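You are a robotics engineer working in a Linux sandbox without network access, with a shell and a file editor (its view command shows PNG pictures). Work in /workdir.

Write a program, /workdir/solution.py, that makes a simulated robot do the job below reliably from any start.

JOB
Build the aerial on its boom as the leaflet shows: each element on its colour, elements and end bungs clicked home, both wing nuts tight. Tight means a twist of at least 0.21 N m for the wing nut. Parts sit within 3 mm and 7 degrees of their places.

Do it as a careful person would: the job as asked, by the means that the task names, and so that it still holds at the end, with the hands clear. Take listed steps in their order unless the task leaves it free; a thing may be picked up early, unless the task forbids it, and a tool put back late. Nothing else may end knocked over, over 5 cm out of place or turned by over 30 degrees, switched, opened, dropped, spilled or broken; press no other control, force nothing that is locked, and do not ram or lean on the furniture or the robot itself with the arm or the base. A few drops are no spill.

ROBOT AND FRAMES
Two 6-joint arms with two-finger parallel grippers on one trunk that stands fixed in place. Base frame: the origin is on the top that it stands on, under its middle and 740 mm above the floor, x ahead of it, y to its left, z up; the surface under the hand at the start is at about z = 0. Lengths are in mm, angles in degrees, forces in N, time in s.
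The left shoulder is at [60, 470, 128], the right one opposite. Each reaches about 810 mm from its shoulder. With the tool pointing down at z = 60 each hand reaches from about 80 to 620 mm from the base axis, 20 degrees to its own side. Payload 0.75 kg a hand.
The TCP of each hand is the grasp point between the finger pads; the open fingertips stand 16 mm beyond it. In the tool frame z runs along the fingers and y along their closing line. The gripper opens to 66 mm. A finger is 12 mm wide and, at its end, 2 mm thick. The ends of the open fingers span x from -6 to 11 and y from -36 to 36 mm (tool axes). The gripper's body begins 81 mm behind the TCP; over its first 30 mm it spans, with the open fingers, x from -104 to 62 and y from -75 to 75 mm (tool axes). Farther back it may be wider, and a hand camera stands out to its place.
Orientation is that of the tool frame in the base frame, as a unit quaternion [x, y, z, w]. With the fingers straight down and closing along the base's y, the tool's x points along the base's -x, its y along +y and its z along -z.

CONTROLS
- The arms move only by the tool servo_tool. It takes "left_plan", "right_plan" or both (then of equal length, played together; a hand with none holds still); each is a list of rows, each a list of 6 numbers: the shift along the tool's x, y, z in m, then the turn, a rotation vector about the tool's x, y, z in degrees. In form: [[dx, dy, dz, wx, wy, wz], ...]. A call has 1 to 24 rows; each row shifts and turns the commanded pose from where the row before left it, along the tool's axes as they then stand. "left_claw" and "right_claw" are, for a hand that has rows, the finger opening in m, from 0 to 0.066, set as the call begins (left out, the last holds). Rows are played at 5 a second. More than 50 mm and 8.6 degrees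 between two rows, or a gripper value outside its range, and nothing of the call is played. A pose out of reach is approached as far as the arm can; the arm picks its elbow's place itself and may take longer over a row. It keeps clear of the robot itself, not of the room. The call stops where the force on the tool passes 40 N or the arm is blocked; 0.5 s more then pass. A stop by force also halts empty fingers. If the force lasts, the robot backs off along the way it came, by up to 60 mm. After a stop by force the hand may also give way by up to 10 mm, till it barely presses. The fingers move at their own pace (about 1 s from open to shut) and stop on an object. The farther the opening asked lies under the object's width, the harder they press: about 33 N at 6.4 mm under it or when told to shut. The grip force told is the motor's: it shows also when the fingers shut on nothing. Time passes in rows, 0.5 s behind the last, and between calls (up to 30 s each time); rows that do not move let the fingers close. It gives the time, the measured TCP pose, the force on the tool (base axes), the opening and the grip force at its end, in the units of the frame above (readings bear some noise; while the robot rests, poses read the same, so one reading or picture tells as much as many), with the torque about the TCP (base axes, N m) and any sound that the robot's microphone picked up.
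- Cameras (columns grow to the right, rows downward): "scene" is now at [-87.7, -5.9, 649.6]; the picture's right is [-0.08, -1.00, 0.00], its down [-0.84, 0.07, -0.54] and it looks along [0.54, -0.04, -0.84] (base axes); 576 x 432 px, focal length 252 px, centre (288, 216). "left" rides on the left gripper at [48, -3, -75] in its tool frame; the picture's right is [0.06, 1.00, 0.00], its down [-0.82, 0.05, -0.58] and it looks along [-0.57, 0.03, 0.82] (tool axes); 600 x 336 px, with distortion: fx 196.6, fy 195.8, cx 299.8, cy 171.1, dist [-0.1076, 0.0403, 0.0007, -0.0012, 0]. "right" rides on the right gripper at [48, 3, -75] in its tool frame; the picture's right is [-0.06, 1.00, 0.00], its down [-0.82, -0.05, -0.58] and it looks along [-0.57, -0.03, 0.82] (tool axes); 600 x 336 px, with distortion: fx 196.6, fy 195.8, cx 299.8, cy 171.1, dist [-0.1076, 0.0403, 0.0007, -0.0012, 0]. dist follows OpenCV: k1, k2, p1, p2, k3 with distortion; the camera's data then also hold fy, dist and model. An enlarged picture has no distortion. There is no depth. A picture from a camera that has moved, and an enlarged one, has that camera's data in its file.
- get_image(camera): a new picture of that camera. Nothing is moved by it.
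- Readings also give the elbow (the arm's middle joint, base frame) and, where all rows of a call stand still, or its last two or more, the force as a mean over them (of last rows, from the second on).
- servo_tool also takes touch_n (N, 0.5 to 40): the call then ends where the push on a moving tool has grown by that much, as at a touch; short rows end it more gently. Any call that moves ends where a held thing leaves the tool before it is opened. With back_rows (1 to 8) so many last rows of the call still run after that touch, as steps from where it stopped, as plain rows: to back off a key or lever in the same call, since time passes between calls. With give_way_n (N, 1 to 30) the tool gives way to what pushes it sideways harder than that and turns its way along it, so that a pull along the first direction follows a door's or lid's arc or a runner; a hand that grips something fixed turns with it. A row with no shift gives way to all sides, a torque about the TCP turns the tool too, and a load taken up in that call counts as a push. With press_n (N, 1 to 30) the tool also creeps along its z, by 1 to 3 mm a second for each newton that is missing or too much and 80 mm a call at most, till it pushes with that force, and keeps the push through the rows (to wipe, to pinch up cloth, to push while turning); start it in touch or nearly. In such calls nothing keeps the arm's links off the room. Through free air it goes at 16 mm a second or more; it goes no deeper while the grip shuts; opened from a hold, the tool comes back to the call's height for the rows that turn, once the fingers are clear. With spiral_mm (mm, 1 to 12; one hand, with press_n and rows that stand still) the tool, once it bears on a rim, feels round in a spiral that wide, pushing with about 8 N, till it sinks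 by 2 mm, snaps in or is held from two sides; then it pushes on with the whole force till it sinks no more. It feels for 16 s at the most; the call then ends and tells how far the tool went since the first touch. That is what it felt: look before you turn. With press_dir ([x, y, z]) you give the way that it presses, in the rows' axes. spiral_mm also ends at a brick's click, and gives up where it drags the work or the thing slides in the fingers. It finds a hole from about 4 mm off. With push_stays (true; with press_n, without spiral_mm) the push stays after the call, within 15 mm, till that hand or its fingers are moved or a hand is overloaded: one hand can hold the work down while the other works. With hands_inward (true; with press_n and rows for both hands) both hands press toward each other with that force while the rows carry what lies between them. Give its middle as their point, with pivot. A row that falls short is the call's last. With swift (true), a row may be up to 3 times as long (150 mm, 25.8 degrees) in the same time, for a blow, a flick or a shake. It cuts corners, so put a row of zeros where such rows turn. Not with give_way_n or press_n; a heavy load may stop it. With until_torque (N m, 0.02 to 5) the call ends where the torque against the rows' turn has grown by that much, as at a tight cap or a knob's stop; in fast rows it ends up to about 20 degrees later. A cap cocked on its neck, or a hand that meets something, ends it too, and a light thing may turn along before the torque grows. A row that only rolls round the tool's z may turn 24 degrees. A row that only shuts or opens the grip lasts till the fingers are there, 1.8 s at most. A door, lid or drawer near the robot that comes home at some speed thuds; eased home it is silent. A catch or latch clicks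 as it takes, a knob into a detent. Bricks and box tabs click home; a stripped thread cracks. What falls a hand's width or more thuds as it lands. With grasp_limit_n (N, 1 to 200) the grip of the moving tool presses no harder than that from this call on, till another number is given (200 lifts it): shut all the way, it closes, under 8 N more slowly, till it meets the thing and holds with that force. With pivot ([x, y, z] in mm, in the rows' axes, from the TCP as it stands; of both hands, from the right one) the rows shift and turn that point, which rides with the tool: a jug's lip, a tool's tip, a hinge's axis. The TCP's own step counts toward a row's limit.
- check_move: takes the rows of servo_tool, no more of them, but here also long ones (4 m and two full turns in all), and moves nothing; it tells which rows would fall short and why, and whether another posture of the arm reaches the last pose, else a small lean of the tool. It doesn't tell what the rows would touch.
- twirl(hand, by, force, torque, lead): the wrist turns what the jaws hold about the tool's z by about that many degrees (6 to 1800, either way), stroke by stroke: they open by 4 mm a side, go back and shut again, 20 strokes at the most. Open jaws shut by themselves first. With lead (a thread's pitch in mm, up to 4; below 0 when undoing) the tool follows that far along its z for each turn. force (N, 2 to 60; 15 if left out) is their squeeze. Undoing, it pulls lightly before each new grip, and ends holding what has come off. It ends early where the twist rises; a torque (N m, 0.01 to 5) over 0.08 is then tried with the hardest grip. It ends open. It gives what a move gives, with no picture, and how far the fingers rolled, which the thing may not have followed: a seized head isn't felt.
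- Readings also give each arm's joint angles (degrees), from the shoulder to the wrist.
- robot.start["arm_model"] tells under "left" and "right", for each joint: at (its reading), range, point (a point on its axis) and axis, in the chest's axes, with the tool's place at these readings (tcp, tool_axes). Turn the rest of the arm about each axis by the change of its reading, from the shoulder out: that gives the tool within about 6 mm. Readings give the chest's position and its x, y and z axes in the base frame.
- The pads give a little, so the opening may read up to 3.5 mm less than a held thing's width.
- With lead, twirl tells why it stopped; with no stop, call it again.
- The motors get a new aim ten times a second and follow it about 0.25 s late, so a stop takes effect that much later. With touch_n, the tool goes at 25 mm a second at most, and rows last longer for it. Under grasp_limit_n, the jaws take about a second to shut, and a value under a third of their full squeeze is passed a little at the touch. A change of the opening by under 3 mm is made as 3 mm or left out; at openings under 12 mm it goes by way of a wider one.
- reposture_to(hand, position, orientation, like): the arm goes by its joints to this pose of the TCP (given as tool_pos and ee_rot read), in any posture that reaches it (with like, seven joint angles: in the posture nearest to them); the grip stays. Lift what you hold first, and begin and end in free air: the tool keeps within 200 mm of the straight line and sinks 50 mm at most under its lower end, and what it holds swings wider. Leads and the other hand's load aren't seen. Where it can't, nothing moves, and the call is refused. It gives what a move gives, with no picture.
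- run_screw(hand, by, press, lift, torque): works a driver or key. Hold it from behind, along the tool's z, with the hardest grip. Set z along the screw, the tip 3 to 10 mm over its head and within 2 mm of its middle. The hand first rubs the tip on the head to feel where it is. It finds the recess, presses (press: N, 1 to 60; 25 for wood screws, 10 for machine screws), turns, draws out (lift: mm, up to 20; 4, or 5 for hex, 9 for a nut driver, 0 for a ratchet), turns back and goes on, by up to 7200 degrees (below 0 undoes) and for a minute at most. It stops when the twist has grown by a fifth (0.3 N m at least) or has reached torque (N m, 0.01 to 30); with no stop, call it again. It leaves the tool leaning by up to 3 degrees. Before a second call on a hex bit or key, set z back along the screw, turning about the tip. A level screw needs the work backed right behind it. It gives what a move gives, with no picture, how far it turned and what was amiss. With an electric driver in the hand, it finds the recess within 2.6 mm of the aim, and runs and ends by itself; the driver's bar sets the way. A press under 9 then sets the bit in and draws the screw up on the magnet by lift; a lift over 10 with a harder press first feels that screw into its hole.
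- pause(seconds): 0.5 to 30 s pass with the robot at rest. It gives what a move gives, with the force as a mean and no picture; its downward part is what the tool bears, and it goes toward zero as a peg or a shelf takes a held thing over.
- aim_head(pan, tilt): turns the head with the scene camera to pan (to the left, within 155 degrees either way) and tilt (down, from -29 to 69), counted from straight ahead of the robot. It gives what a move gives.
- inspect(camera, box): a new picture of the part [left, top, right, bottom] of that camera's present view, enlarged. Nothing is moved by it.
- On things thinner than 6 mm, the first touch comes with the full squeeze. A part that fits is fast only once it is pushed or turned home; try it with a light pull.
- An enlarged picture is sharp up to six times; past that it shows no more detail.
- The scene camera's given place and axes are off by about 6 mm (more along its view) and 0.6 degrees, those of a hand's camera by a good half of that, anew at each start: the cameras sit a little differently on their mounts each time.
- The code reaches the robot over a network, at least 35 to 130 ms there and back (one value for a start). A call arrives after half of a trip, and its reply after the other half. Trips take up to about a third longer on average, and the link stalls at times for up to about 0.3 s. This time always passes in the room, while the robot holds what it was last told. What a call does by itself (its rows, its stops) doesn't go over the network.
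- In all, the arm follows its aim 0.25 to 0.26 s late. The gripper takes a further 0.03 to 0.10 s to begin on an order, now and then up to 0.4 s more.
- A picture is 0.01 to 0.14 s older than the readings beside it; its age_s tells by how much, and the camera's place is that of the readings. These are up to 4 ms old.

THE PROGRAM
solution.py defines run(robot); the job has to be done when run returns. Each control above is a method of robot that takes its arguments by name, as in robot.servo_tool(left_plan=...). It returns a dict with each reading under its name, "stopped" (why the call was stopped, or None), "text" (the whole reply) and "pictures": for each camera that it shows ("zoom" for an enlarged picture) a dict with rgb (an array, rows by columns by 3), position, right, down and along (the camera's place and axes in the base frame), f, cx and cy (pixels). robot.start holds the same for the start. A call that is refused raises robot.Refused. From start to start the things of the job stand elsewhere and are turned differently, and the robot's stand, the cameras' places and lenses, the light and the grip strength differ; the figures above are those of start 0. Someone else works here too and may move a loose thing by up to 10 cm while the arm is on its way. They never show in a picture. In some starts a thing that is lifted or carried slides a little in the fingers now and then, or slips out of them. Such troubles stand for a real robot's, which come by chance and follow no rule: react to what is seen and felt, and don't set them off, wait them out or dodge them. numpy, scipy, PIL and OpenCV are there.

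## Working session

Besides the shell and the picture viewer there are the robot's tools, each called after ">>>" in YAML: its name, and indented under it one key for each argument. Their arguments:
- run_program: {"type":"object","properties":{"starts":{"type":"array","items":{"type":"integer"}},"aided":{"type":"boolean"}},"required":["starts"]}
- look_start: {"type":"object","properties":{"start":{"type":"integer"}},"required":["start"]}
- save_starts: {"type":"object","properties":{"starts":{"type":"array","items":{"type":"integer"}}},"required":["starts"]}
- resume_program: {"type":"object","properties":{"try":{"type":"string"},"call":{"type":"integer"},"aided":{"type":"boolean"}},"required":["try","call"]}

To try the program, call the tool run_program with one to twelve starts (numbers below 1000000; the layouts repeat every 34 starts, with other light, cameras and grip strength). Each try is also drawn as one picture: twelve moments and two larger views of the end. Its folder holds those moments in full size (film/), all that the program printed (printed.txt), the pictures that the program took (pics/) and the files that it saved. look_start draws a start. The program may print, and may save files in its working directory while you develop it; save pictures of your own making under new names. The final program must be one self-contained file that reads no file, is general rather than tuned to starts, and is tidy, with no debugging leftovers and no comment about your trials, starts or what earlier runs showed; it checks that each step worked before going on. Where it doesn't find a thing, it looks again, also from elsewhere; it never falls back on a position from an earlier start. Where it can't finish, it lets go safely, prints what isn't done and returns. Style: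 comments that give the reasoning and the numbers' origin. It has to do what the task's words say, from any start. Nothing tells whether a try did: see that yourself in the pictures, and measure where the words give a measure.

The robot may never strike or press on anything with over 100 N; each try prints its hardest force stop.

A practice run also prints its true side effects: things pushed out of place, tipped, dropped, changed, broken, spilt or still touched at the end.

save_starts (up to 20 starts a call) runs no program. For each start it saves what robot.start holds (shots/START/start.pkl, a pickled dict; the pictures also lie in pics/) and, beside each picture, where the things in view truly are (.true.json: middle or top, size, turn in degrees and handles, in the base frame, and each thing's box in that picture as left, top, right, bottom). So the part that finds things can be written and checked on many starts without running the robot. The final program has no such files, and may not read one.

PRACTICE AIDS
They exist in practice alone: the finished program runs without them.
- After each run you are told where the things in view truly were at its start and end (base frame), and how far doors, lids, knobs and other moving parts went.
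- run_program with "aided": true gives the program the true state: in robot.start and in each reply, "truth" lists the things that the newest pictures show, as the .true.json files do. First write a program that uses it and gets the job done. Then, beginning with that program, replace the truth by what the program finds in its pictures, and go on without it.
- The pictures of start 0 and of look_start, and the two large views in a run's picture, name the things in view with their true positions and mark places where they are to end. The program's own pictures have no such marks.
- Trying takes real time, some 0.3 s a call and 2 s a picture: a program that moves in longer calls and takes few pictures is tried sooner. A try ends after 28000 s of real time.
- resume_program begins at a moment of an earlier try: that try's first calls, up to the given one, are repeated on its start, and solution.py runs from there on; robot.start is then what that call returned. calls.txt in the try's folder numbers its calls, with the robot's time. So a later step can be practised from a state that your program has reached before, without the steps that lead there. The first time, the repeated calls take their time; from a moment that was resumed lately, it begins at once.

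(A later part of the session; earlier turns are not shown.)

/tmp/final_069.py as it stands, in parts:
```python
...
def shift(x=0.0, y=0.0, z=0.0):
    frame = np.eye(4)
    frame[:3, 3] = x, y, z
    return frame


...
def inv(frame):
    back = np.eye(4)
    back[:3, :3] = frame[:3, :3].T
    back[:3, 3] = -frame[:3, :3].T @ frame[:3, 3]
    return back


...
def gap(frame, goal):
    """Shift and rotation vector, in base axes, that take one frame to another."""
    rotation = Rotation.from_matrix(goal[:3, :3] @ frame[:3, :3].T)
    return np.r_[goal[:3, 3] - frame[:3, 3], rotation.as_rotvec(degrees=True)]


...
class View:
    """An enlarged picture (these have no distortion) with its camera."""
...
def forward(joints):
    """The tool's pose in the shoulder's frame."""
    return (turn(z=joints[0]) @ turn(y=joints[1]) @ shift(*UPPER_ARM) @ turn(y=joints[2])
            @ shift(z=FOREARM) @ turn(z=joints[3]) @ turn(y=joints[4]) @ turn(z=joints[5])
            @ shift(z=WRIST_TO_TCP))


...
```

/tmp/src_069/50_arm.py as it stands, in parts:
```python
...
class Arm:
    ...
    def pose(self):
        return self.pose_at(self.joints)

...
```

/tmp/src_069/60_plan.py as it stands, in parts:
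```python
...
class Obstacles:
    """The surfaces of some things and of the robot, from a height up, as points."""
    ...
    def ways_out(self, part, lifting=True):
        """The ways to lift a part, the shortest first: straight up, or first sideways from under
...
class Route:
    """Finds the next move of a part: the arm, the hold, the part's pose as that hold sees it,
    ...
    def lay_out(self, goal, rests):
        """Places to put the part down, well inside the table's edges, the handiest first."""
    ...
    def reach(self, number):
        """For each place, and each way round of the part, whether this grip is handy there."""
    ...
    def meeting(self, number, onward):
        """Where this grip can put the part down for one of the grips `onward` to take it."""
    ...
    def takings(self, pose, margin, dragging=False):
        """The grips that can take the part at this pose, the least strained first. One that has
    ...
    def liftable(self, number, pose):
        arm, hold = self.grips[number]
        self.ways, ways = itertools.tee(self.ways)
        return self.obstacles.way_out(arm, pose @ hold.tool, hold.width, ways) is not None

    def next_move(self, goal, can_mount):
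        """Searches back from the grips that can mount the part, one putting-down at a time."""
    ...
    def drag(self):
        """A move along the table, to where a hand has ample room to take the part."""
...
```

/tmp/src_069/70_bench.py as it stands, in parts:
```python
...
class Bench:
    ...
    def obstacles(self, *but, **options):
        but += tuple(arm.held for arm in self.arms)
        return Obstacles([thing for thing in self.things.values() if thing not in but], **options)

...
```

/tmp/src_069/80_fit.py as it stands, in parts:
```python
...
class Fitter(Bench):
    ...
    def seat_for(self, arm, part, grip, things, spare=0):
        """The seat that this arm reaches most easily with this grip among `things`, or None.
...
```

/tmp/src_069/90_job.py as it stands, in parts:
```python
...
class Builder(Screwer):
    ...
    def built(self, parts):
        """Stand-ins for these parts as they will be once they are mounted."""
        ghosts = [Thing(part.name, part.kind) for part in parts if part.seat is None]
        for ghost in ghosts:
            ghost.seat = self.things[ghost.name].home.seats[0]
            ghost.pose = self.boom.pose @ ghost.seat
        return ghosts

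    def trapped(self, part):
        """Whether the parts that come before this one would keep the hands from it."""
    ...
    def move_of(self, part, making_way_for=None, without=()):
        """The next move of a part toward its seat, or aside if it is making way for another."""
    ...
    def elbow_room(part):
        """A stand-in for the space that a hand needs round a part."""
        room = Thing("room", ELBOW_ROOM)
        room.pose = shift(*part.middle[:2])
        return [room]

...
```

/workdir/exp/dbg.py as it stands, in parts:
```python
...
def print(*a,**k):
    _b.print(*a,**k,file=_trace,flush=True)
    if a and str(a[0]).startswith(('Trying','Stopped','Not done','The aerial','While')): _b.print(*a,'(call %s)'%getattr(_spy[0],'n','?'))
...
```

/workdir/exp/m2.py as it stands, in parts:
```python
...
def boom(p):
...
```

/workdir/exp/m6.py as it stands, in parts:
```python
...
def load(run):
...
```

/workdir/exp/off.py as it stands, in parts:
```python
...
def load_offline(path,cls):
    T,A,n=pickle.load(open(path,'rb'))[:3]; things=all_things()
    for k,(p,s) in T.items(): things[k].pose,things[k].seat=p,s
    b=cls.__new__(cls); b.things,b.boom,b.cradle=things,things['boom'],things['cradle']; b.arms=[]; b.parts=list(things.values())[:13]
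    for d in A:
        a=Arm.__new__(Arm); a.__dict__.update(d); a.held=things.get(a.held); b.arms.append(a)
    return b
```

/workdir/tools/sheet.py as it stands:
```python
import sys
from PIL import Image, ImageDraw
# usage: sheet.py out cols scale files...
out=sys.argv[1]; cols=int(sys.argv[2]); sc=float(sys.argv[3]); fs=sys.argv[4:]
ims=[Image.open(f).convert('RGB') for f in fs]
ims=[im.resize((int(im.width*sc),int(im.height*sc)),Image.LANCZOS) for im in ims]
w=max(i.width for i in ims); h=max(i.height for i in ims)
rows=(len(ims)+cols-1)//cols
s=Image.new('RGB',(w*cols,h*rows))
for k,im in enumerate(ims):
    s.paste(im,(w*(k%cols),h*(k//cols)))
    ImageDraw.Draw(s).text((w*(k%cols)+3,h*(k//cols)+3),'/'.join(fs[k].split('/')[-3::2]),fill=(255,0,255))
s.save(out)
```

View /tmp/s.png

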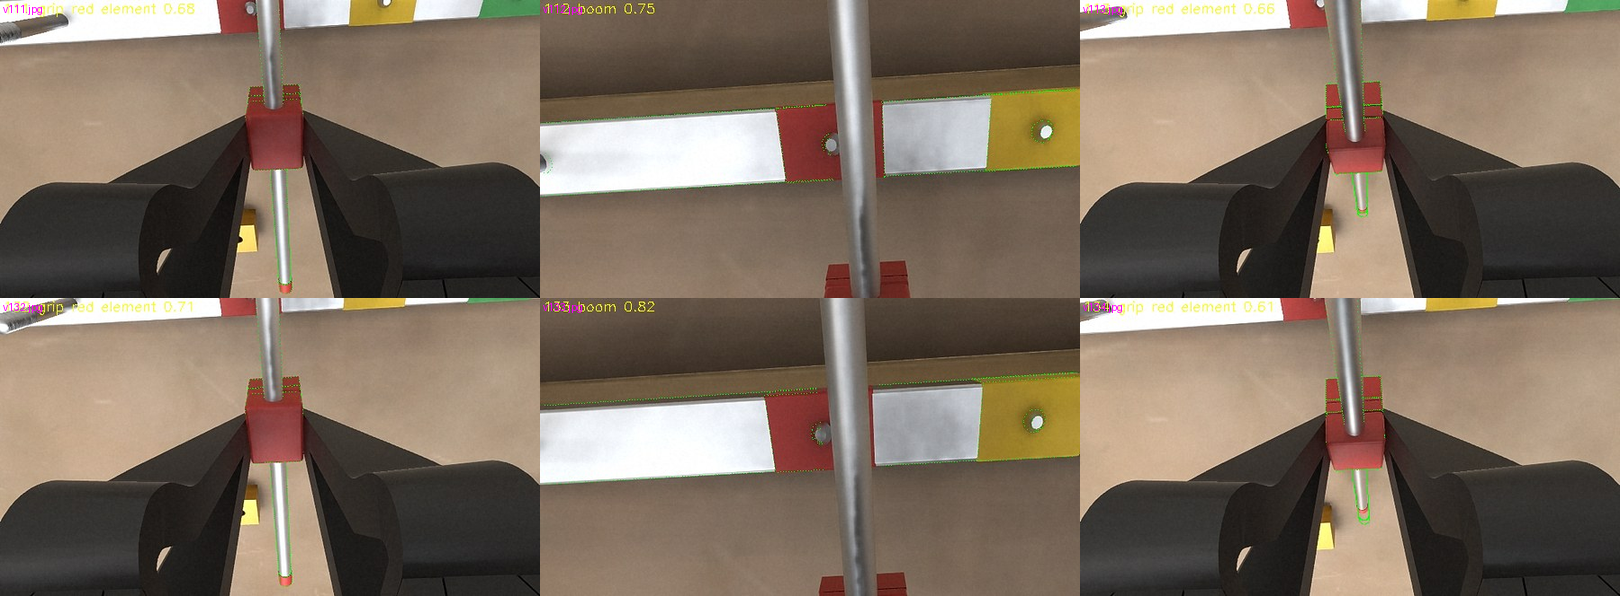

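```bash
cd /workdir; cat exp/off.py | head -60; cat > /tmp/cal.py <<'E'
import sys,glob,pickle,re,numpy as np
sys.path.insert(0,'/workdir')
import importlib.util
spec=importlib.util.spec_from_file_location('S','/tmp/final_069.py'); S=importlib.util.module_from_spec(spec); spec.loader.exec_module(S)
np.set_printoptions(precision=1,suppress=True,linewidth=220)
class U(pickle.Unpickler):
    def find_class(s,m,n):
        if hasattr(S,n) and 'numpy' not in m and 'builtins' not in m: return getattr(S,n)
        return super().find_class(m,n)
for d in sorted(glob.glob('/workdir/runs/0[67][068]_start*')):
    st=sorted(glob.glob(d+'/state*.pkl'),key=lambda f:int(re.findall(r'(\d+)\.pkl',f)[0]))
    if len(st)<3: continue
    T,A,n,H,rest=U(open(st[2],'rb')).load()
    for a in A:
        m=a['mount']; nom=a['nominal']
        print(d[-12:].ljust(12),a['side'][0],'mount',S.gap(nom,m),'bias',a['bias'],'tool',a['errors'][12:],'sh',a['errors'][6:12],'j',a['errors'][:6])
E
python3 /tmp/cal.py
```

```text
"""offline helpers: a bench without robot"""
exec(open('/workdir/tools/dev.py').read())
def debug_view(*a): pass
def fake_arm(side,errors=None):
    a=Arm.__new__(Arm); a.side=side; a.sign=1 if side=='left' else -1; a.shoulder=shift(60,470*a.sign,128.1); a.errors=np.zeros(18) if errors is None else errors
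    a.held=a.grip=None; a.opening=66; a.width=0; a.joints=a.joints_for(shift(250,470*a.sign,300)@DOWN); return a
def load_offline(path,cls):
    T,A,n=pickle.load(open(path,'rb'))[:3]; things=all_things()
    for k,(p,s) in T.items(): things[k].pose,things[k].seat=p,s
    b=cls.__new__(cls); b.things,b.boom,b.cradle=things,things['boom'],things['cradle']; b.arms=[]; b.parts=list(things.values())[:13]
    for d in A:
        a=Arm.__new__(Arm); a.__dict__.update(d); a.held=things.get(a.held); b.arms.append(a)
    return b
/060_start71 l mount [-5.2 -0.2  1.9  0.2 -0.2 -0.6] bias [ 0.9 -0.4 -0.5] tool [ 1.4 -0.  -0.6  0.1 -0.2  0. ] sh [-20.    3.   -1.2   0.1   0.6   0. ] j [ 0.9 -0.5 -0.4  0.5  0.9  1.6]
/060_start71 r mount [-3.6  1.4  2.7  0.   0.1  0.5] bias [-1.4  0.1  0.1] tool [ 1.9  0.3  0.2  0.3 -0.3  0. ] sh [-16.6   3.4   2.8  -0.3   0.9   0. ] j [ 0.1 -0.8  0.   2.1 -2.3  4. ]
/060_start72 l mount [-2.1  0.4  3.1 -0.1  0.  -0.3] bias [ 0.4 -0.4 -0.4] tool [ 1.4  0.4  0.3  0.  -0.1 -0. ] sh [ 0.8 10.6  0.   0.1  0.5  0. ] j [ 1.1 -0.5 -0.3 -1.3  1.  -1.1]
/060_start72 r mount [ 2.8 -0.7  1.5  0.2  0.1  0.1] bias [-1.1  0.   0.3] tool [ 1.6  0.3 -0.6 -0.  -0.4 -0. ] sh [ 2.8  7.2  0.9 -0.2  0.9 -0. ] j [-0.9 -1.1 -0.2  4.7 -0.9 -2.6]
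/060_start75 l mount [-2.4 -0.9  5.5  0.  -0.1 -0.2] bias [-0.9  0.5 -0.2] tool [ 1.1 -0.1  0.1 -0.  -0.1 -0. ] sh [ -1.2 -10.5   0.6   0.4   0.   -0. ] j [-0.8 -0.   0.1  2.8  2.7 -0.9]
/060_start75 r mount [ 6.1  0.4 -3.5  0.2 -0.2 -0.1] bias [1.1 0.1 0.3] tool [ 1.8  0.2 -0.5  0.  -0.4 -0. ] sh [ -1.4 -10.3   2.3  -0.4   0.8  -0. ] j [-0.2 -0.8  0.1  1.1  1.8 -1. ]
/060_start78 l mount [ 1.1  1.2  0.1 -0.2  0.2  0.1] bias [ 1.1  0.  -0.5] tool [ 1.  -0.3 -0.5  0.3  0.   0. ] sh [-10.   -1.1  -0.1   0.2   0.2   0. ] j [ 0.9 -0.4 -0.3 -2.7 -0.2  2.7]
/060_start78 r mount [-1.2  2.  -0.3 -0.   0.1  0. ] bias [-0.9 -0.9 -0.2] tool [ 1.7 -0.1 -0.  -0.  -0.4  0. ] sh [-4.1 -6.   4.4 -0.3  1.1 -0. ] j [-1.3 -0.7  0.2  3.1  1.8  1.5]
/060_start79 l mount [ 0.  -0.6 -0.7 -0.1  0.1 -0.2] bias [-0.8 -0.7 -0.1] tool [ 0.6 -0.1  1.2 -0.1  0.1  0. ] sh [-7.3 10.1 -0.3 -0.1  0.8  0. ] j [ 0.8 -0.7 -0.2 -0.6 -0.   0.5]
/060_start79 r mount [ 2.1  0.8 -3.1 -0.1 -0.1  0.1] bias [-0.1  1.2  0.2] tool [ 1.8 -0.3  0.1 -0.2 -0.3  0. ] sh [ 7.3  9.8  3.1 -0.2  1.2 -0. ] j [-0.7 -0.6 -0.4  3.3  1.6  2.8]
/060_start80 l mount [ 3.9  0.5 -2.6 -0.3  0.2 -0.1] bias [-1.2  0.3 -0.2] tool [ 2.  -0.4 -0.3 -0.  -0.1  0. ] sh [ 6.4 -1.7  2.2  0.5  0.2  0. ] j [ 0.6 -0.2 -0.  -2.   0.6  1.9]
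/060_start80 r mount [-1.3  0.8 -0.6 -0.1 -0.1  0.1] bias [1.1 0.3 0.1] tool [ 2.2 -0.2 -0.1 -0.1 -0.6  0. ] sh [ 0.9 -1.7  2.4 -0.2  0.5  0. ] j [ 0.7 -0.5  0.4 -2.  -1.9  1.6]
/060_start81 l mount [ 0.1 -1.7 -1.5 -0.1  0.  -0.1] bias [-0.8  0.9 -0.3] tool [ 1.3 -0.2 -0.1 -0.  -0.2  0. ] sh [-2.6  8.2  3.2  0.4  0.7  0. ] j [ 0.9 -0.4 -0.1 -2.3 -0.3  3.2]
/060_start81 r mount [-5.7 -1.   4.7 -0.  -0.3  0.2] bias [ 1.1 -0.7  0.2] tool [ 0.9  0.1 -0.  -0.  -0.1  0. ] sh [ 6.   6.3  0.4 -0.1  0.6  0. ] j [ 0.7 -0.6  0.  -1.9  1.   1.7]
/060_start83 l mount [ 3.1  1.2 -0.8 -0.2  0.1 -0.1] bias [ 0.6 -0.8 -0.3] tool [ 1.2 -0.2  0.   0.  -0.1  0. ] sh [-9.7 -0.5  2.3  0.5  0.3  0. ] j [ 0.3 -0.4  0.5  0.6 -0.9  1.4]
/060_start83 r mount [ 1.8 -0.2 -0.9  0.1 -0.1 -0.1] bias [-0.8  0.2  0.4] tool [ 0.9 -0.2  0.1 -0.  -0.2 -0. ] sh [-6.7 -0.3  1.  -0.2 -0.1 -0. ] j [-0.3  0.1 -0.2  1.9 -0.3 -0.8]
/060_start84 l mount [-2.3  5.2  2.6  0.  -0.1 -0.2] bias [-1.1 -0.8 -0.2] tool [ 1.   0.   0.   0.2 -0.   0. ] sh [ 1.7 -2.2 -0.3 -0.1  0.5  0. ] j [ 0.7 -0.6  0.1 -0.8  0.2  4.9]
/060_start84 r mount [-5.3 -1.2  4.8 -0.2 -0.1  0.3] bias [ 0.5  1.1 -0.1] tool [ 2.2  0.1  0.1 -0.2 -0.5 -0. ] sh [11.9  3.3  1.8 -0.7  0.5  0. ] j [ 1.2 -1.   0.6 -3.2  0.7 -0.5]
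/060_start85 l mount [ 2.4  1.5 -0.9 -0.  -0.  -0.2] bias [-1.2  0.4 -0.3] tool [ 0.7 -0.3  1.  -0.1 -0.1 -0. ] sh [ -7.2 -12.9   1.    0.1   0.5   0. ] j [ 0.6 -0.2 -0.4 -0.4 -0.5 -0.2]
/060_start85 r mount [ 7.1 -2.5 -4.5 -0.1 -0.1  0.4] bias [ 1.3 -0.   0.4] tool [ 1.5  0.1 -0.4  0.  -0.2  0. ] sh [ -5.9 -12.9   1.3  -0.1   0.2   0. ] j [ 0.1 -0.1  0.1 -0.3 -3.1  1. ]
/060_start86 l mount [-1.4  0.1  0.4 -0.3  0.1  0.2] bias [ 0.7 -0.6 -0.2] tool [ 1.1 -0.5 -0.6 -0.  -0.1 -0. ] sh [ 2.  -1.2  1.1  0.5  0.   0. ] j [ 0.1 -0.2  0.2  0.3  0.8 -2.9]
/060_start86 r mount [-0.  -1.5  2.3 -0.1  0.   0. ] bias [-1.5  0.1  0.2] tool [ 0.8 -0.1 -0.5 -0.2  0.   0. ] sh [-10.2   2.2   1.3  -0.3   0.1   0. ] j [ 1.  -0.   0.1 -2.8 -2.6  3.7]
/060_start87 l mount [ 5.  -0.8 -0.8 -0.1 -0.  -0.2] bias [ 0.9 -0.9 -0.4] tool [ 1.4 -0.3  0.   0.1 -0.2  0. ] sh [ -7.  -13.4   2.8   0.6   0.2  -0. ] j [-0.2 -0.  -0.1  1.9 -0.5  1.6]
/060_start87 r mount [-2.6 -2.8 -1.1 -0.1 -0.2  0.1] bias [-1.4  0.5  0.5] tool [ 0.9 -0.3 -0.4 -0.  -0.1  0. ] sh [-2.1 -6.4  0.1 -0.  -0.   0. ] j [ 0.8  0.2 -0.2 -2.5  0.7  0.9]
066_start102 l mount [ 0.7 -0.8  5.8 -0.  -0.1 -0. ] bias [ 0.8  0.7 -0.4] tool [ 1.1 -0.2 -0.1  0.  -0.2 -0. ] sh [-14.2   0.    0.    0.2  -0.2   0. ] j [ 1.3 -0.1 -0.  -2.1 -2.7 -0.5]
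066_start102 r mount [-1.1  3.  -3.9  0.1 -0.1  0. ] bias [-0.3 -1.   0. ] tool [ 1.7 -0.2 -0.5  0.1 -0.6  0. ] sh [ 1.1 -1.5  3.7 -0.4  0.8  0. ] j [ 0.7 -0.2 -0.2 -1.2 -0.9  1.3]
066_start103 l mount [-3.1  2.3 -0.6 -0.1 -0.3 -0.3] bias [-0.8 -1.  -0.2] tool [ 1.8  0.   0.4 -0.1 -0.5  0. ] sh [  1.2 -14.2   3.6   0.3   0.7  -0. ] j [-0.  -0.5  0.4  1.2  0.   0.1]
066_start103 r mount [ 0.5 -0.2 -5.5  0.  -0.2  0.1] bias [0.  1.7 0.3] tool [ 1.3 -0.  -0.2  0.  -0.3 -0. ] sh [ 11.7 -13.    2.9   0.    0.9  -0. ] j [-0.5 -0.6  0.   1.9  2.2 -2.6]
066_start104 l mount [ 1.1 -2.8 -2.1 -0.2  0.   0.1] bias [ 0.2 -1.  -0.2] tool [ 1.6 -0.1 -0.7  0.1 -0.1 -0. ] sh [-12.1  -5.5   0.1   0.6   0.3  -0. ] j [-0.5 -0.5 -0.   3.   0.7 -3.5]
066_start104 r mount [-1.5 -0.3  3.2  0.1 -0.2 -0. ] bias [-0.8  0.9  0.3] tool [ 2.  -0.1  0.3  0.1 -0.6 -0. ] sh [-2.2 -2.4  2.9 -0.2  1.2 -0. ] j [-0.1 -0.9 -0.4  1.4  2.2 -1.4]
066_start107 l mount [ 0.   3.4  2.3 -0.2 -0.2 -0.2] bias [-1.2 -0.3 -0.2] tool [ 1.5 -0.3  0.1  0.2 -0.1 -0. ] sh [-10.4  -1.3   2.    0.3   0.5  -0. ] j [-0.2 -0.1 -0.5  1.5 -2.4 -0.6]
066_start107 r mount [-1.7  0.2 -2.1 -0.1 -0.4  0.1] bias [ 0.6  0.6 -0.2] tool [ 2.1 -0.  -0.3  0.  -0.6  0. ] sh [ 8.2  2.2  1.5 -0.5  0.5  0. ] j [ 0.5 -0.9  0.5 -1.2  0.2  0.8]
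066_start108 l mount [-0.9 -3.2 -5.6 -0.1  0.1 -0.2] bias [-0.4 -1.3 -0.4] tool [ 0.7 -0.3  1.6  0.   0.1  0. ] sh [13.2 -2.7  0.1  0.4 -0.1  0. ] j [ 0.9 -0.1 -0.1 -1.4  2.4  1.1]
066_start108 r mount [-6.4 -4.8  4.4  0.1 -0.1  0.3] bias [-0.4  1.5  0.2] tool [ 1.1 -0.1  0.  -0.  -0.3 -0. ] sh [ 3.1 -3.3  2.6 -0.2  0.5 -0. ] j [-0.5 -0.2  0.1  2.  -3.6 -3.7]
066_start110 l mount [-1.8  1.9 -2.  -0.1  0.  -0. ] bias [-1.5  0.6 -0.1] tool [ 1.2 -0.3 -0.4 -0.  -0.2 -0. ] sh [-5.3  6.2  1.   0.6  0.3 -0. ] j [-0.9 -0.2 -0.2  2.3 -0.5 -0.5]
066_start110 r mount [ 3.1 -1.2 -7.9  0.  -0.2  0.2] bias [0.7 0.3 1.5] tool [ 2.6  0.2 -0.4  0.1 -0.7  0. ] sh [-9.2  7.6  3.6 -0.3  1.1 -0. ] j [-0.5 -0.7 -0.2  1.1 -1.4  1.5]
066_start111 l mount [-2.5 -1.3  1.8  0.2 -0.2 -0.2] bias [-0.9 -0.2  0.1] tool [1.2 0.  0.2 0.2 0.  0. ] sh [12.8  5.9  0.3  0.3  0.4 -0. ] j [-1.  -0.3 -0.1  2.4  2.2  0.6]
066_start111 r mount [ 0.2  0.5 -2.3  0.1 -0.1 -0. ] bias [0.5 0.8 0.3] tool [ 2.1  0.2 -0.2 -0.1 -0.5 -0. ] sh [-6.7 13.2  0.1 -0.4  0.3 -0. ] j [-0.4 -0.8  0.3 -1.2 -1.2 -0.3]
066_start116 l mount [-0.9  2.6 -0.9 -0.2  0.  -0.2] bias [-0.7  0.8 -0.1] tool [ 1.3 -0.   0.4 -0.1 -0.1 -0. ] sh [ 3.7  2.7  1.6  0.3  0.7 -0. ] j [-0.3 -0.8  0.6  2.8 -2.1 -0.9]
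066_start116 r mount [-2.2 -2.5  3.9  0.   0.  -0.1] bias [ 0.6 -0.8  0.1] tool [ 1.7 -0.  -0.1 -0.3 -0.3  0. ] sh [ 9.8  4.6  2.6 -0.2  0.8 -0. ] j [-0.4 -0.5 -0.1  1.4 -1.1  1.8]
066_start124 l mount [ 2.5 -0.   1.8 -0.1 -0.1 -0.1] bias [-0.1  1.  -0. ] tool [ 1.3 -0.   0.3  0.2 -0.  -0. ] sh [-7.5 -5.2  0.2  0.1  0.4  0. ] j [ 0.8 -0.5 -0.1 -0.6  0.2 -1.3]
066_start124 r mount [ 4.4  0.3 -5.6  0.   0.   0.5] bias [ 0.6 -0.9  0.1] tool [ 1.5 -0.1 -0.3 -0.  -0.2  0.1] sh [ 5.2 -7.2  3.4 -0.1  0.8  0. ] j [ 0.  -0.3  0.1  0.8  1.   5.3]
/066_start22 l mount [-1.9 -1.2 -1.1 -0.2  0.   0.4] bias [-0.4  0.7 -0.3] tool [ 1.1 -0.1 -0.2  0.2 -0.2 -0. ] sh [-1.  -2.3 -0.1  0.2  0.4  0. ] j [ 0.8 -0.5 -0.1 -0.6  0.2 -1.4]
/066_start22 r mount [-6.   0.9  0.1  0.1 -0.   0.3] bias [ 0.9 -0.8  0.1] tool [ 1.9  0.1 -0.1  0.1 -0.6  0.1] sh [12.4 -3.7  1.5 -0.4  0.5  0. ] j [ 0.1 -0.9  0.4  0.8  0.9  5.4]
/066_start29 l mount [-0.4  0.9 -1.3 -0.  -0.2 -0.1] bias [-1.4  0.4 -0.1] tool [ 1.3 -0.2  0.2  0.1 -0.1 -0. ] sh [-9.3 -2.5  1.2  0.4  0.1  0. ] j [ 0.8 -0.1 -0.  -0.   0.1 -0.9]
/066_start29 r mount [-0.7 -2.8  2.3  0.   0.1  0. ] bias [1.6 0.3 0.2] tool [ 0.9  0.  -0.4 -0.3  0.   0. ] sh [ 1.3 -3.3  1.8 -0.1  0.7 -0. ] j [-0.2 -0.6  0.1  2.1 -0.8  0.8]
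068_start103 l mount [-3.   2.2 -0.6 -0.1 -0.3 -0.3] bias [-0.8 -1.  -0.2] tool [ 1.8 -0.1  0.3 -0.2 -0.5  0. ] sh [  1.  -14.3   3.5   0.2   0.7   0. ] j [ 0.  -0.5  0.3  1.1  0.1  0.1]
068_start103 r mount [ 0.5 -0.2 -5.5  0.  -0.2  0.1] bias [0.  1.7 0.3] tool [ 1.3 -0.  -0.2 -0.  -0.3 -0. ] sh [ 11.6 -12.8   3.   -0.    0.9  -0. ] j [-0.5 -0.6 -0.   1.9  2.2 -2.6]
068_start122 l mount [ 0.4  2.7  0.6 -0.1 -0.1 -0.1] bias [-1.4  0.5 -0.4] tool [ 1.1  0.1  0.3  0.2 -0.1 -0. ] sh [ 2.6 -4.9  0.8  0.5 -0.2 -0. ] j [-0.6  0.3 -0.1  3.5  0.3 -2.5]
068_start122 r mount [-2.5 -1.2 -5.   0.2 -0.1 -0.1] bias [2.1 0.4 0.7] tool [ 1.2  0.  -0.7 -0.1 -0.6 -0. ] sh [ 3.6 -1.   2.2 -0.5  0.4 -0. ] j [-0.2 -0.5 -0.   1.  -1.6 -2.3]
068_start123 l mount [ 0.2 -2.  -0.9  0.1 -0.3 -0.2] bias [-0.8 -0.3 -0.2] tool [ 1.   0.1  0.9  0.1 -0.2 -0. ] sh [ 5.7  4.8 -1.4  0.4  0.2  0. ] j [ 0.2 -0.6  0.  -0.1 -0.1 -1.1]
068_start123 r mount [-1.4  4.   0.8  0.2 -0.  -0.1] bias [0.7 1.1 0.2] tool [ 1.3 -0.1 -0.2  0.2 -0.5  0. ] sh [12.   9.3  1.1 -0.3  0.5  0. ] j [ 1.1 -0.3  0.1 -3.4 -0.2  1.5]
068_start125 l mount [ 1.4 -0.9 -2.8  0.  -0.2  0. ] bias [-1.1  0.3 -0.3] tool [ 1.3 -0.1  0.1  0.1 -0.1 -0. ] sh [-5.2 -0.2  2.4  0.4  0.7  0. ] j [ 1.3 -0.6 -0.1 -4.3 -1.  -0.5]
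068_start125 r mount [ 0.4 -0.   2.3  0.1  0.  -0.1] bias [ 1.1 -0.1  0.2] tool [ 1.4 -0.2  0.2 -0.2 -0.2  0. ] sh [-3.2  0.   3.2 -0.4  0.9  0. ] j [ 0.1 -0.5 -0.  -2.2 -0.   1.8]
068_start126 l mount [-4.4 -1.6  5.5  0.1 -0.1  0.2] bias [ 0.6 -0.9 -0.3] tool [ 1.9 -0.1 -0.2  0.2 -0.2 -0. ] sh [-8.5  0.8  0.8  0.6  0.1  0. ] j [ 0.3 -0.5  0.1 -0.1  0.1 -1.1]
068_start126 r mount [ 0.1  1.6 -1.5 -0.1  0.   0.2] bias [-0.9  0.7  0.2] tool [ 1.9 -0.3  0.3 -0.2 -0.5 -0. ] sh [-12.    3.8   2.4  -0.7   0.9   0. ] j [ 0.1 -1.1  0.1  0.3 -1.8 -0. ]
068_start127 l mount [-0.8  1.  -1.8 -0.2 -0.2  0.1] bias [ 0.8 -0.5  0.1] tool [ 1.1 -0.1 -0.3 -0.1 -0.5  0. ] sh [-8.4 -8.7  0.6  0.2  0.5  0. ] j [ 0.3 -0.4 -0.2  0.2  0.2  0.6]
068_start127 r mount [-0.8  2.9  0.3  0.1  0.1  0. ] bias [-1.1 -0.2  0. ] tool [ 1.8  0.1 -0.1 -0.2 -0.3 -0. ] sh [ 1.6 -5.2  4.4 -0.8  1.3  0. ] j [ 1.  -0.6 -0.3 -2.9  2.1 -2.2]
068_start128 l mount [ 1.4 -3.3  3.5  0.1 -0.  -0.1] bias [-0.8 -0.4 -0. ] tool [ 1.1 -0.4  1.7  0.2 -0.  -0. ] sh [ 3.  -3.8  1.4  0.3  0.6  0. ] j [ 1.1 -0.6 -0.4 -4.3  0.1 -1.4]
068_start128 r mount [-1.1  2.1  3.6  0.  -0.2 -0.3] bias [ 0.9  0.5 -0.3] tool [ 0.6  0.1  0.3 -0.   0.1  0. ] sh [ 1.2 -5.5  1.  -0.1  0.3  0. ] j [ 0.2  0.3 -0.6 -2.2  0.8  1.6]
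068_start129 l mount [ 3.1 -2.9  1.5  0.   0.1 -0.2] bias [ 0.6 -0.7 -0.1] tool [ 1.1 -0.2 -0.6  0.2  0.  -0. ] sh [-5.7 10.1  0.4 -0.1  0.6  0. ] j [ 1.5 -0.5 -0.3 -3.2 -0.4 -0.1]
068_start129 r mount [-3.2 -0.   2.3 -0.1 -0.1  0.2] bias [-1.2  0.4  0.1] tool [ 1.8  0.1 -0.2 -0.1 -0.5  0. ] sh [ 8.1 12.6  0.3 -0.7  0.6  0. ] j [ 1.4 -0.8 -0.1 -3.3  1.8  4.6]
068_start130 l mount [ 1.3  0.1 -2.5 -0.1  0.  -0.2] bias [ 0.4 -0.8  0.1] tool [ 1.6 -0.5 -0.1 -0.  -0.7  0. ] sh [10.7 -0.5 -0.   0.3  0.2  0. ] j [ 0.1 -0.4  0.4  0.8  0.4  0. ]
068_start130 r mount [-5.   0.6  6.1  0.1  0.1 -0. ] bias [-0.8  0.1 -0. ] tool [ 1.  -0.  -0.1 -0.  -0.1 -0. ] sh [14.   4.7  2.6 -0.1  0.9 -0. ] j [-0.3 -0.4 -0.  -0.1  1.8 -0.8]
068_start132 l mount [-6.6  2.2  1.2 -0.2 -0.2  0.1] bias [ 0.7 -1.  -0.2] tool [ 1.2  0.1  0.1 -0.  -0.3 -0. ] sh [-12.9 -10.7   0.8   0.3  -0.1   0. ] j [ 0.5 -0.1  0.2  1.4 -1.4 -0.4]
068_start132 r mount [ 2.1 -1.5  0.1  0.  -0.1  0.1] bias [-1.2  0.6  0.4] tool [ 1.  -0.3  0.1 -0.2 -0.3 -0. ] sh [ 9.7 -8.   3.6 -0.2  0.7  0. ] j [ 0.7 -0.4  0.3  0.6  0.5 -3.4]
068_start133 l mount [-0.5  3.9  5.7 -0.4  0.2  0.1] bias [ 1.4  0.4 -0.3] tool [ 1.7  0.1 -0.  -0.1 -0.3 -0. ] sh [-6.3 -4.5  2.3  0.4  0.6  0. ] j [ 0.7 -0.2 -0.6 -1.   0.2 -0.1]
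068_start133 r mount [-0.7 -0.6  5.6  0.2  0.1  0.2] bias [-1.3 -0.8  0.2] tool [ 2.5  0.   0.2  0.2 -0.8  0. ] sh [-3.3 -6.9  3.8 -0.6 -0.   0. ] j [ 0.   0.1  0.   1.  -0.8  1.2]
/068_start30 l mount [-1.6  0.1 -1.9 -0.2  0.1 -0.5] bias [ 1.   0.8 -0.1] tool [ 1.6  0.1 -0.  -0.1 -0.3 -0. ] sh [-6.8  3.3  1.9  0.5  0.  -0. ] j [-0.3 -0.3  0.2  1.3 -1.3 -0.4]
/068_start30 r mount [-2.3  2.9  6.8  0.   0.1  0.1] bias [-1.1 -0.6  0. ] tool [ 1.4 -0.1 -0.1 -0.2 -0.3 -0. ] sh [ 0.4  3.9  4.3 -0.2  0.8 -0. ] j [-0.3 -0.4  0.3  0.6  0.5 -3.5]
070_start139 l mount [-3.1  0.8  3.9  0.  -0.2 -0.2] bias [-0.6  0.7 -0.1] tool [ 1.  -0.1  0.  -0.3 -0.1  0. ] sh [-0.4  4.7 -0.9  0.1  0.3 -0. ] j [-0.6 -0.3 -0.4  0.5  0.7  1.7]
070_start139 r mount [-0.3  1.3  4.8 -0.2 -0.1  0.4] bias [ 1.  -0.7 -0. ] tool [ 1.8  0.2  0.4 -0.  -0.2  0. ] sh [-16.    2.    2.7  -0.2   0.8  -0. ] j [-1.2 -0.8  0.1  2.1 -2.4  3.9]
070_start141 l mount [ 0.6  2.1  2.  -0.2 -0.2 -0.1] bias [ 0.9 -0.4 -0.1] tool [ 1.1 -0.   0.1  0.1  0.1 -0. ] sh [-13.2  -5.8   0.3   0.    0.1  -0. ] j [-0.6  0.3 -0.5  1.4 -2.4 -0.6]
070_start141 r mount [ 4.2  0.4 -6.6 -0.  -0.1  0. ] bias [-3.1  0.   2.7] tool [ 3.4 -0.  -1.9 -0.2 -0.2  0. ] sh [-5.4 -4.   4.3 -0.3  0.7  0. ] j [ 0.  -0.5  0.3 -1.2  0.2  0.6]
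/070_start33 l mount [-0.1 -3.   4.6  0.  -0.   0.1] bias [-0.5 -1.  -0.3] tool [ 1.2  0.1  0.3  0.2 -0.   0. ] sh [-15.6 -11.3   0.1   0.2   1.1  -0. ] j [-0.6 -0.4 -0.5  5.7 -1.8  0.7]
/070_start33 r mount [-2.   5.7 -3.6 -0.1 -0.1  0. ] bias [-0.4  1.   0.1] tool [ 2.  -0.3 -0.2  0.  -0.4  0. ] sh [ 2.8  1.8  0.5 -0.5  0.8  0. ] j [ 1.3 -0.5 -0.5 -3.8  0.4  3.1]
```

```bash
cd /workdir; cat > /tmp/m.py <<'E'
import glob,pickle,numpy as np,importlib.util
spec=importlib.util.spec_from_file_location('S','/tmp/final_069.py'); S=importlib.util.module_from_spec(spec); spec.loader.exec_module(S)
np.set_printoptions(precision=2,suppress=True,linewidth=220)
for f in sorted(glob.glob('/workdir/shots/*/start.pkl'))[:3]:
    st=pickle.load(open(f,'rb'))
    for side,sg in(('left',1),('right',-1)):
        q=np.array(st[side+'_joint angles']); cam=S.View(st['pictures'][side]).frame
        tool=S.shift(60,470*sg,128.1)@S.forward(np.delete(q,2))
        print(f[-14:],side,q,(S.inv(tool)@cam)[:3,3],st[side+'_tool_pos']-tool[:3,3], st['pictures'][side]['position'])
print([k for k in st])
E
python3 /tmp/m.py; ls shots
```

```text
ts/0/start.pkl left [ 52.3  19.9   0.   60.1   0.  100.7  52.2] [  49.75 -718.83  -67.57] [   0.23 -713.63   -0.23] [287.9 108.7 317.2]
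ts/0/start.pkl right [ 60.   14.6   0.   59.5   0.1 106.7  59.8] [ 47.22   4.13 -74.64] [ 0.6  -0.02  0.19] [ 222.6 -102.2  360.9]
ts/1/start.pkl left [49.8  5.4  0.  75.6  0.  99.7 49.7] [  49.16 -585.29  -69.25] [   0.23 -582.1    -0.21] [258.6 176.6 343.5]
ts/1/start.pkl right [ 52.7  24.2   0.   48.8   0.1 107.8  52.6] [ 47.36   2.02 -74.51] [-0.04  0.17  0.14] [ 292.7 -100.1  340.3]
s/10/start.pkl left [49.7  3.9  0.  82.3  0.  94.4 49.6] [  48.48 -578.17  -70.12] [   0.12 -575.48   -0.25] [256.9 179.9 318.6]
s/10/start.pkl right [51.2 13.6  0.  69.5  0.1 97.7 51. ] [ 48.13   1.21 -74.79] [ 0.33 -0.34  0.05] [ 277.7 -138.   317.3]
['stopped', 'text', 'time', 'left_tool_pos', 'left_ee_rot', 'left_wrist_force', 'left_torque', 'left_gripper_width', 'left_gripper_force', 'left_joint angles', 'left_elbow', 'right_tool_pos', 'right_ee_rot', 'right_wrist_force', 'right_torque', 'right_gripper_width', 'right_gripper_force', 'right_joint angles', 'right_elbow', 'chest position', 'chest axes', 'head pan, tilt', 'pictures', 'arm_model']
0
1
10
11
12
13
14
15
16
17
18
19
2
22
29
3
30
4
5
6
7
8
9
```

>>> save_starts:
  starts: [141,110,122,139,33]

```text
shots/141: start.pkl, 
shots/110: start.pkl, 
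shots/122: start.pkl, 
shots/139: start.pkl, 
shots/33: start.pkl, pics/000_scene.true.json, pics/000_right.true.json, pics/000_left.true.json
```

```bash
cd /workdir; cat tools/dev.py tools/build.sh; ls runs/070_start139/state*.pkl | tr '\n' ' '; cat > /tmp/p139.py <<'E'
exec(open('/workdir/exp/off.py').read())
import time
np.set_printoptions(precision=1,suppress=True,linewidth=200)
b=load_offline(sys.argv[1],Builder)
for p in b.parts:
    t=time.time(); print(p.name,None if p.pose is None else p.middle, 'trapped',p.pose is not None and b.trapped(p), round(time.time()-t,1))
bung=b.parts[0]
print('bung move',b.move_of(bung))
E
cat src/65_survey.py | sed -n 1,20p >/dev/null; python3 /tmp/p139.py runs/070_start139/state186.pkl 2>&1 | tail -30 || ls runs/070_start139/*.pkl
```

```text
import glob, pickle, json, time, sys
for f in sorted(glob.glob('/workdir/src/*.py')): exec(compile(open(f).read(),f,'exec'))
np.set_printoptions(precision=2, suppress=True, linewidth=200)
from PIL import Image
def overlay(view,items,k=1):
    im=cv2.resize(view.rgb,None,fx=k,fy=k,interpolation=cv2.INTER_CUBIC).copy()
    for n,(shape,pose) in enumerate(items):
        o=Outline(view,shape,pose,spacing=3/k,limit=3000)
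        for u in o.pixels:
            x,y=np.round((u+.5)*k-.5).astype(int); im[y,x]=[(0,255,0),(255,0,255),(0,255,255),(255,255,0)][n%4]
    return im
def sheet(ims,cols,out,labels=None):
    w=max(i.shape[1] for i in ims); h=max(i.shape[0] for i in ims); rows=(len(ims)+cols-1)//cols
    s=np.zeros((h*rows,w*cols,3),np.uint8)
    for k,i in enumerate(ims):
        y,x=h*(k//cols),w*(k%cols); s[y:y+i.shape[0],x:x+i.shape[1]]=i
        if labels: cv2.putText(s,labels[k],(x+3,y+14),cv2.FONT_HERSHEY_SIMPLEX,.45,(255,255,0),1)
    Image.fromarray(s).save(out)
def loadpic(path):
    d=json.load(open(path.replace('.png','.json'))); d['rgb']=np.array(Image.open(path).convert('RGB')); return d
def tool_of(r,h):
    T=shift(*r[h+'_tool_pos']); T[:3,:3]=Rotation.from_quat(r[h+'_ee_rot']).as_matrix(); return T
def fit_shape(make,par,free,data,iters=4,reach=5):
    """data: list of [view,pose,prior,spread]; fits the free parameters with the poses."""
    for it in range(iters):
        shape=make(par); N=np.eye(len(free))*1/1.0**2; g=np.zeros(len(free)); sup=[]
        dV=[]
        for k in free:
            q=dict(par); q[k]+=1e-3; dV.append((make(q).corners-shape.corners)/1e-3)
        for d in data:
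            view,pose,prior,spread=d
            pose,s,_=refine([view],shape,pose,pose,spread,(reach,3)); d[1]=pose; sup.append(s)
            o=Outline(view,shape,pose,spacing=2,limit=3000); off,w=o.edges_near(reach,1.0)
            wd=reach/2 if it<iters-2 else 1.2
            fits=w*np.exp(-.5*(off/wd)**2); pk=np.arange(len(o)),fits.argmax(1); r=off[pk]; w=fits[pk]/20
            cols=[]
            def col(P,e): return ((view.project(P)-o.pixels)*o.normals).sum(1)/e
            for j in range(6): cols.append(col(carry(nudge(pose,np.eye(6)[j]*1e-3),o.points),1e-3))
            for D in dV:
                a,b=D[shape.ends[o.edge]].transpose(1,0,2); cols.append(col(carry(pose,o.points+1e-3*(a+o.share[:,None]*(b-a))),1e-3))
            J=np.array(cols).T; A=(J.T*w)@J; bb=(J.T*w)@r; A[:6,:6]+=np.diag(1/np.square(spread))
            K=np.linalg.solve(A[:6,:6],A[:6,6:]); N+=A[6:,6:]-A[6:,:6]@K; g+=bb[6:]-K.T@bb[:6]
        st=np.linalg.solve(N,g)
        for k,s in zip(free,st): par[k]+=s
    print({k:(round(float(par[k]),2),round(float(s),2)) for k,s in zip(free,np.sqrt(np.diag(np.linalg.inv(N))))},np.array(sup))
    return make(par)
def load_view(f):
    d=pickle.load(open(f,'rb')); v=View.__new__(View); v.rgb=cv2.imdecode(d['rgb'],1); v.size=np.array(v.rgb.shape[1::-1]); v.focal,v.centre,v.frame=d['focal'],d['centre'],d['frame']
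    v.blockers=[(Shape([(s,'') for s in sol]),p,m) for sol,p,m in d['blockers']]; v.slopes={}; v.masks=None; v.label=d['label']; v.pose=d['pose']; return v
def views_of(pattern,word):
    return [load_view(f) for f in sorted(glob.glob(pattern)) if word in pickle.load(open(f,'rb'))['label']]
#!/bin/bash
# build.sh [extra files...]: concatenates src (and the extra files) into solution.py
cd /workdir && cat src/*.py "$@" > solution.py && python3 -m py_compile solution.py && wc -l solution.py
runs/070_start139/state0.pkl runs/070_start139/state123.pkl runs/070_start139/state155.pkl runs/070_start139/state185.pkl runs/070_start139/state213.pkl runs/070_start139/state242.pkl runs/070_start139/state272.pkl runs/070_start139/state303.pkl runs/070_start139/state332.pkl runs/070_start139/state349.pkl runs/070_start139/state376.pkl runs/070_start139/state402.pkl runs/070_start139/state431.pkl runs/070_start139/state461.pkl runs/070_start139/state489.pkl runs/070_start139/state518.pkl runs/070_start139/state547.pkl runs/070_start139/state575.pkl runs/070_start139/state604.pkl runs/070_start139/state634.pkl runs/070_start139/state665.pkl runs/070_start139/state690.pkl runs/070_start139/state719.pkl runs/070_start139/state749.pkl runs/070_start139/state780.pkl runs/070_start139/state809.pkl runs/070_start139/state840.pkl runs/070_start139/state872.pkl runs/070_start139/state901.pkl runs/070_start139/state930.pkl runs/070_start139/state966.pkl Traceback (most recent call last):
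  File "/tmp/p139.py", line 4, in <module>
    b=load_offline(sys.argv[1],Builder)
  File "<string>", line 8, in load_offline
FileNotFoundError: [Errno 2] No such file or directory: 'runs/070_start139/state186.pkl'
```

```bash
cd /workdir; cat >> /tmp/p139.py <<'E'
part=b.things['block']
ghosts = b.built(b.parts[:b.parts.index(part)])
fixed = [t for t in b.things.values() if t.seat is not None or not t.home]
route = Route(b.arms, part, Obstacles(fixed + ghosts), 6)
print('takings',[(n,route.liftable(n,p)) for n,p in route.takings(part.pose,6)], part.pose)
for nm in ('block','second nut'):
  try:
    t=time.time(); r=b.next_move(b.things[nm],b.things[nm]); print(nm,'->',r[0].name,r[1].arm.side,r[1].put[:3,3],time.time()-t)
  except Trouble as e: print(nm,e,time.time()-t)
E
python3 /tmp/p139.py runs/070_start139/state185.pkl 2>&1 | tail -30; python3 tools/sheet.py /tmp/s.png 3 1.0 runs/070_start139/v027.jpg runs/070_start139/v021.jpg runs/069_start139/film/11*.png
```

```text
first bung [271.5 132.7  12.1] trapped False 0.0
second bung [ 281.9 -135.6   12.1] trapped False 0.0
red element [ 304.1 -489.8    9. ] trapped False 0.1
yellow element [ 289.3 -312.8    9. ] trapped False 0.1
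green element [ 421.6 -239.4    9. ] trapped False 0.1
blue element [ 610.  -404.6    9. ] trapped False 0.0
white element [ 360.9 -581.8    9. ] trapped False 0.0
dipole [427.5 386.8   9. ] trapped False 0.1
block [170.5   8.8   7.5] trapped False 0.2
cover [  50.  -226.3   10.9] trapped False 0.1
reflector [364.7 262.   42. ] trapped False 0.1
first nut [119.6 -89.8   6.8] trapped False 0.1
second nut [349.8 -32.8   6.8] trapped True 0.1
bung move Move(arm=<__main__.Arm object at 0x7f123b8f9940>, hold=Hold(tool=array([[ 0. ,  1. ,  0. ,  0. ],
       [ 0.7,  0. , -0.7,  8. ],
       [-0.7,  0. , -0.7, 18.8],
       [ 0. ,  0. ,  0. ,  1. ]]), width=17, use='move'), taken=array([[ -0.6,  -0.8,   0. , 271.5],
       [  0.8,  -0.6,   0. , 132.7],
       [  0. ,   0. ,   1. ,   0. ],
       [  0. ,   0. ,   0. ,   1. ]]), put=array([[ -0.5,   0. ,  -0.9, 270.5],
       [ -0.9,  -0. ,   0.5,  63.9],
       [  0. ,   1. ,   0. ,   8.5],
       [  0. ,   0. ,   0. ,   1. ]]), drag=None)
takings [(0, True), (0, True), (0, True), (5, True), (5, True), (5, True), (22, True), (22, True), (22, True), (27, True), (27, True), (27, True), (22, True), (27, True), (33, True), (0, True), (5, True), (32, True), (1, True), (2, True), (2, True), (6, True), (6, True), (7, True), (23, True), (24, True), (24, True), (24, True), (28, True), (28, True), (28, True), (29, True), (2, True), (6, True), (1, True), (7, True), (23, True), (29, True), (23, True), (29, True), (1, True), (7, True), (26, True), (30, True), (24, True), (28, True), (25, True), (31, True), (4, True), (8, True), (3, True), (9, True), (2, True), (6, True)] [[  1.    0.    0.  170.5]
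 [ -0.    1.   -0.    8.9]
 [ -0.    0.    1.   -0.9]
 [  0.    0.    0.    1. ]]
block -> block left [170. 160.   0.] 0.29370760917663574
second nut -> block left [170.  10.   0.] 1.499138355255127
```

View /tmp/s.png

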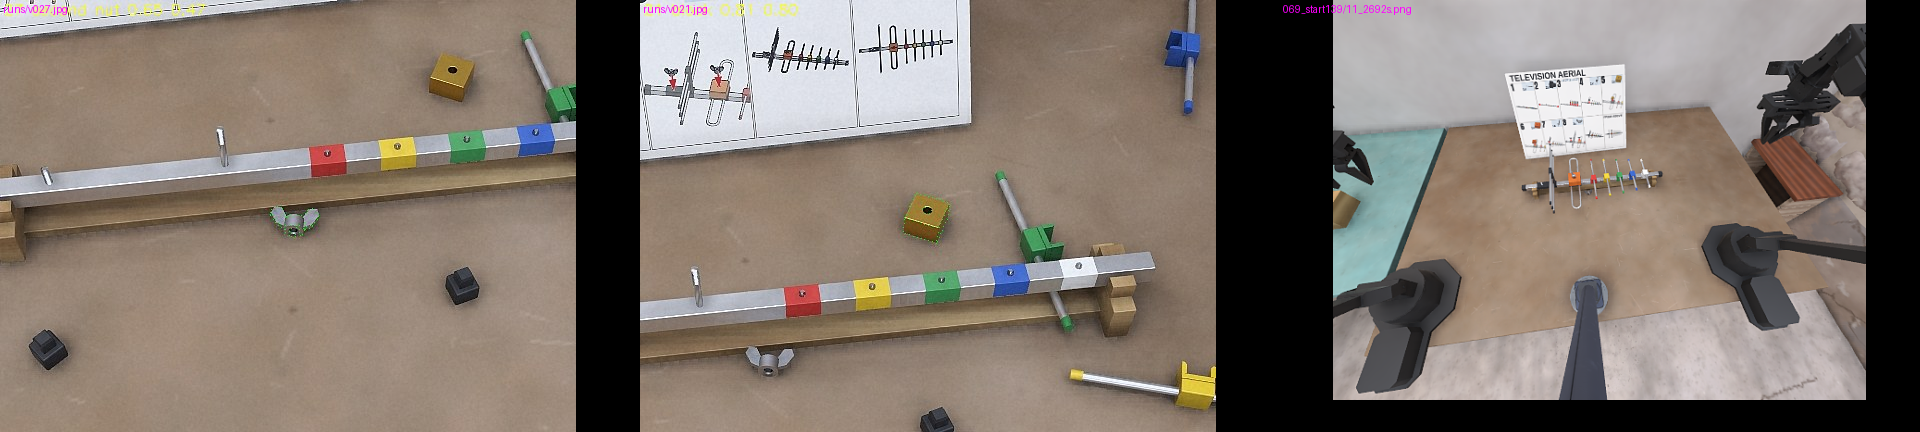

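```bash
cd /workdir; cat > /tmp/p139b.py <<'E'
exec(open('/workdir/exp/off.py').read())
import time
np.set_printoptions(precision=1,suppress=True,linewidth=200)
b=load_offline(sys.argv[1],Builder)
part=b.things['second nut']; print(part.pose, b.boom.pose[:3,3])
things=[t for t in b.things.values() if t is not part]
ghosts=b.built(b.parts[:b.parts.index(part)])
among=[t for t in things if t.seat is not None or not t.home]
later=Obstacles(things+ghosts+b.elbow_room(part))
for margin in (5,2,.5):
    r=Route(b.arms,part,Obstacles(things),margin,later)
    tk=r.takings(part.pose,margin); dr=r.takings(part.pose,margin,True)
    nh=len(part.kind.holds)
    print(margin,'takings',[(r.grips[n][0].side[0],n%nh,r.grips[n][1].use,r.liftable(n,p)) for n,p in tk],'drag',[(r.grips[n][0].side[0],n%nh) for n,p in dr])
    onward=[n for n,(a,h) in enumerate(r.grips) if h.use=='mount' and b.seat_for(a,part,inv(h.tool),among,spare=2) is not None]
    print(' onward',onward)
    r.lay_out(b.boom.pose@part.home.seats[0],part.kind.lays); print(' places',len(r.places))
    reached=set(onward)
    while onward:
        for n,p in tk: print('  meet',n,r.reach(n).any(1).sum(), None if (m:=r.meeting(n,onward)) is None else m[:3,3])
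        onward=[n for n,(_,h) in enumerate(r.grips) if h.use in('mount','move') and n not in reached and r.meeting(n,onward) is not None]; reached.update(onward); print(' onward',onward)
    if margin<3:
        ways=list(itertools.islice(r.obstacles.ways_out(part,lifting=False),150)); print(' ways',len(ways),[bool(r.takings(w[-1]@part.pose,12)) for w in ways[:30]])
        print(' drag',r.drag() is not None)
E
python3 /tmp/p139b.py runs/070_start139/state185.pkl 2>&1 | tail -60
```

```text
[[  0.1  -0.    1.  340.8]
 [  1.   -0.3  -0.1 -31.9]
 [  0.3   1.    0.    6.8]
 [  0.    0.    0.    1. ]] [373.  -59.2   0. ]
5 takings [] drag []
 onward [0, 5]
 places 7776
 onward [30, 31, 50, 51, 70, 75, 100, 101, 120, 121]
 onward [32, 35, 52, 55, 102, 105, 122, 125]
 onward []
2 takings [] drag []
 onward [0, 5]
 places 7776
 onward [30, 31, 50, 51, 70, 75, 100, 101, 120, 121]
 onward [32, 35, 52, 55, 102, 105, 122, 125]
 onward []
 ways 150 [False, True, True, True, True, False, True, True, True, True, True, True, True, True, True, True, True, True, True, True, True, True, True, True, True, True, True, True, True, True]
 drag False
0.5 takings [] drag []
 onward [0, 5]
 places 7776
 onward [30, 31, 50, 51, 70, 75, 100, 101, 120, 121]
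 onward [32, 35, 52, 55, 102, 105, 122, 125]
 onward []
 ways 150 [False, True, True, True, True, False, True, True, True, True, True, True, True, True, True, True, True, True, True, True, True, True, True, True, True, True, True, True, True, True]
 drag False
```

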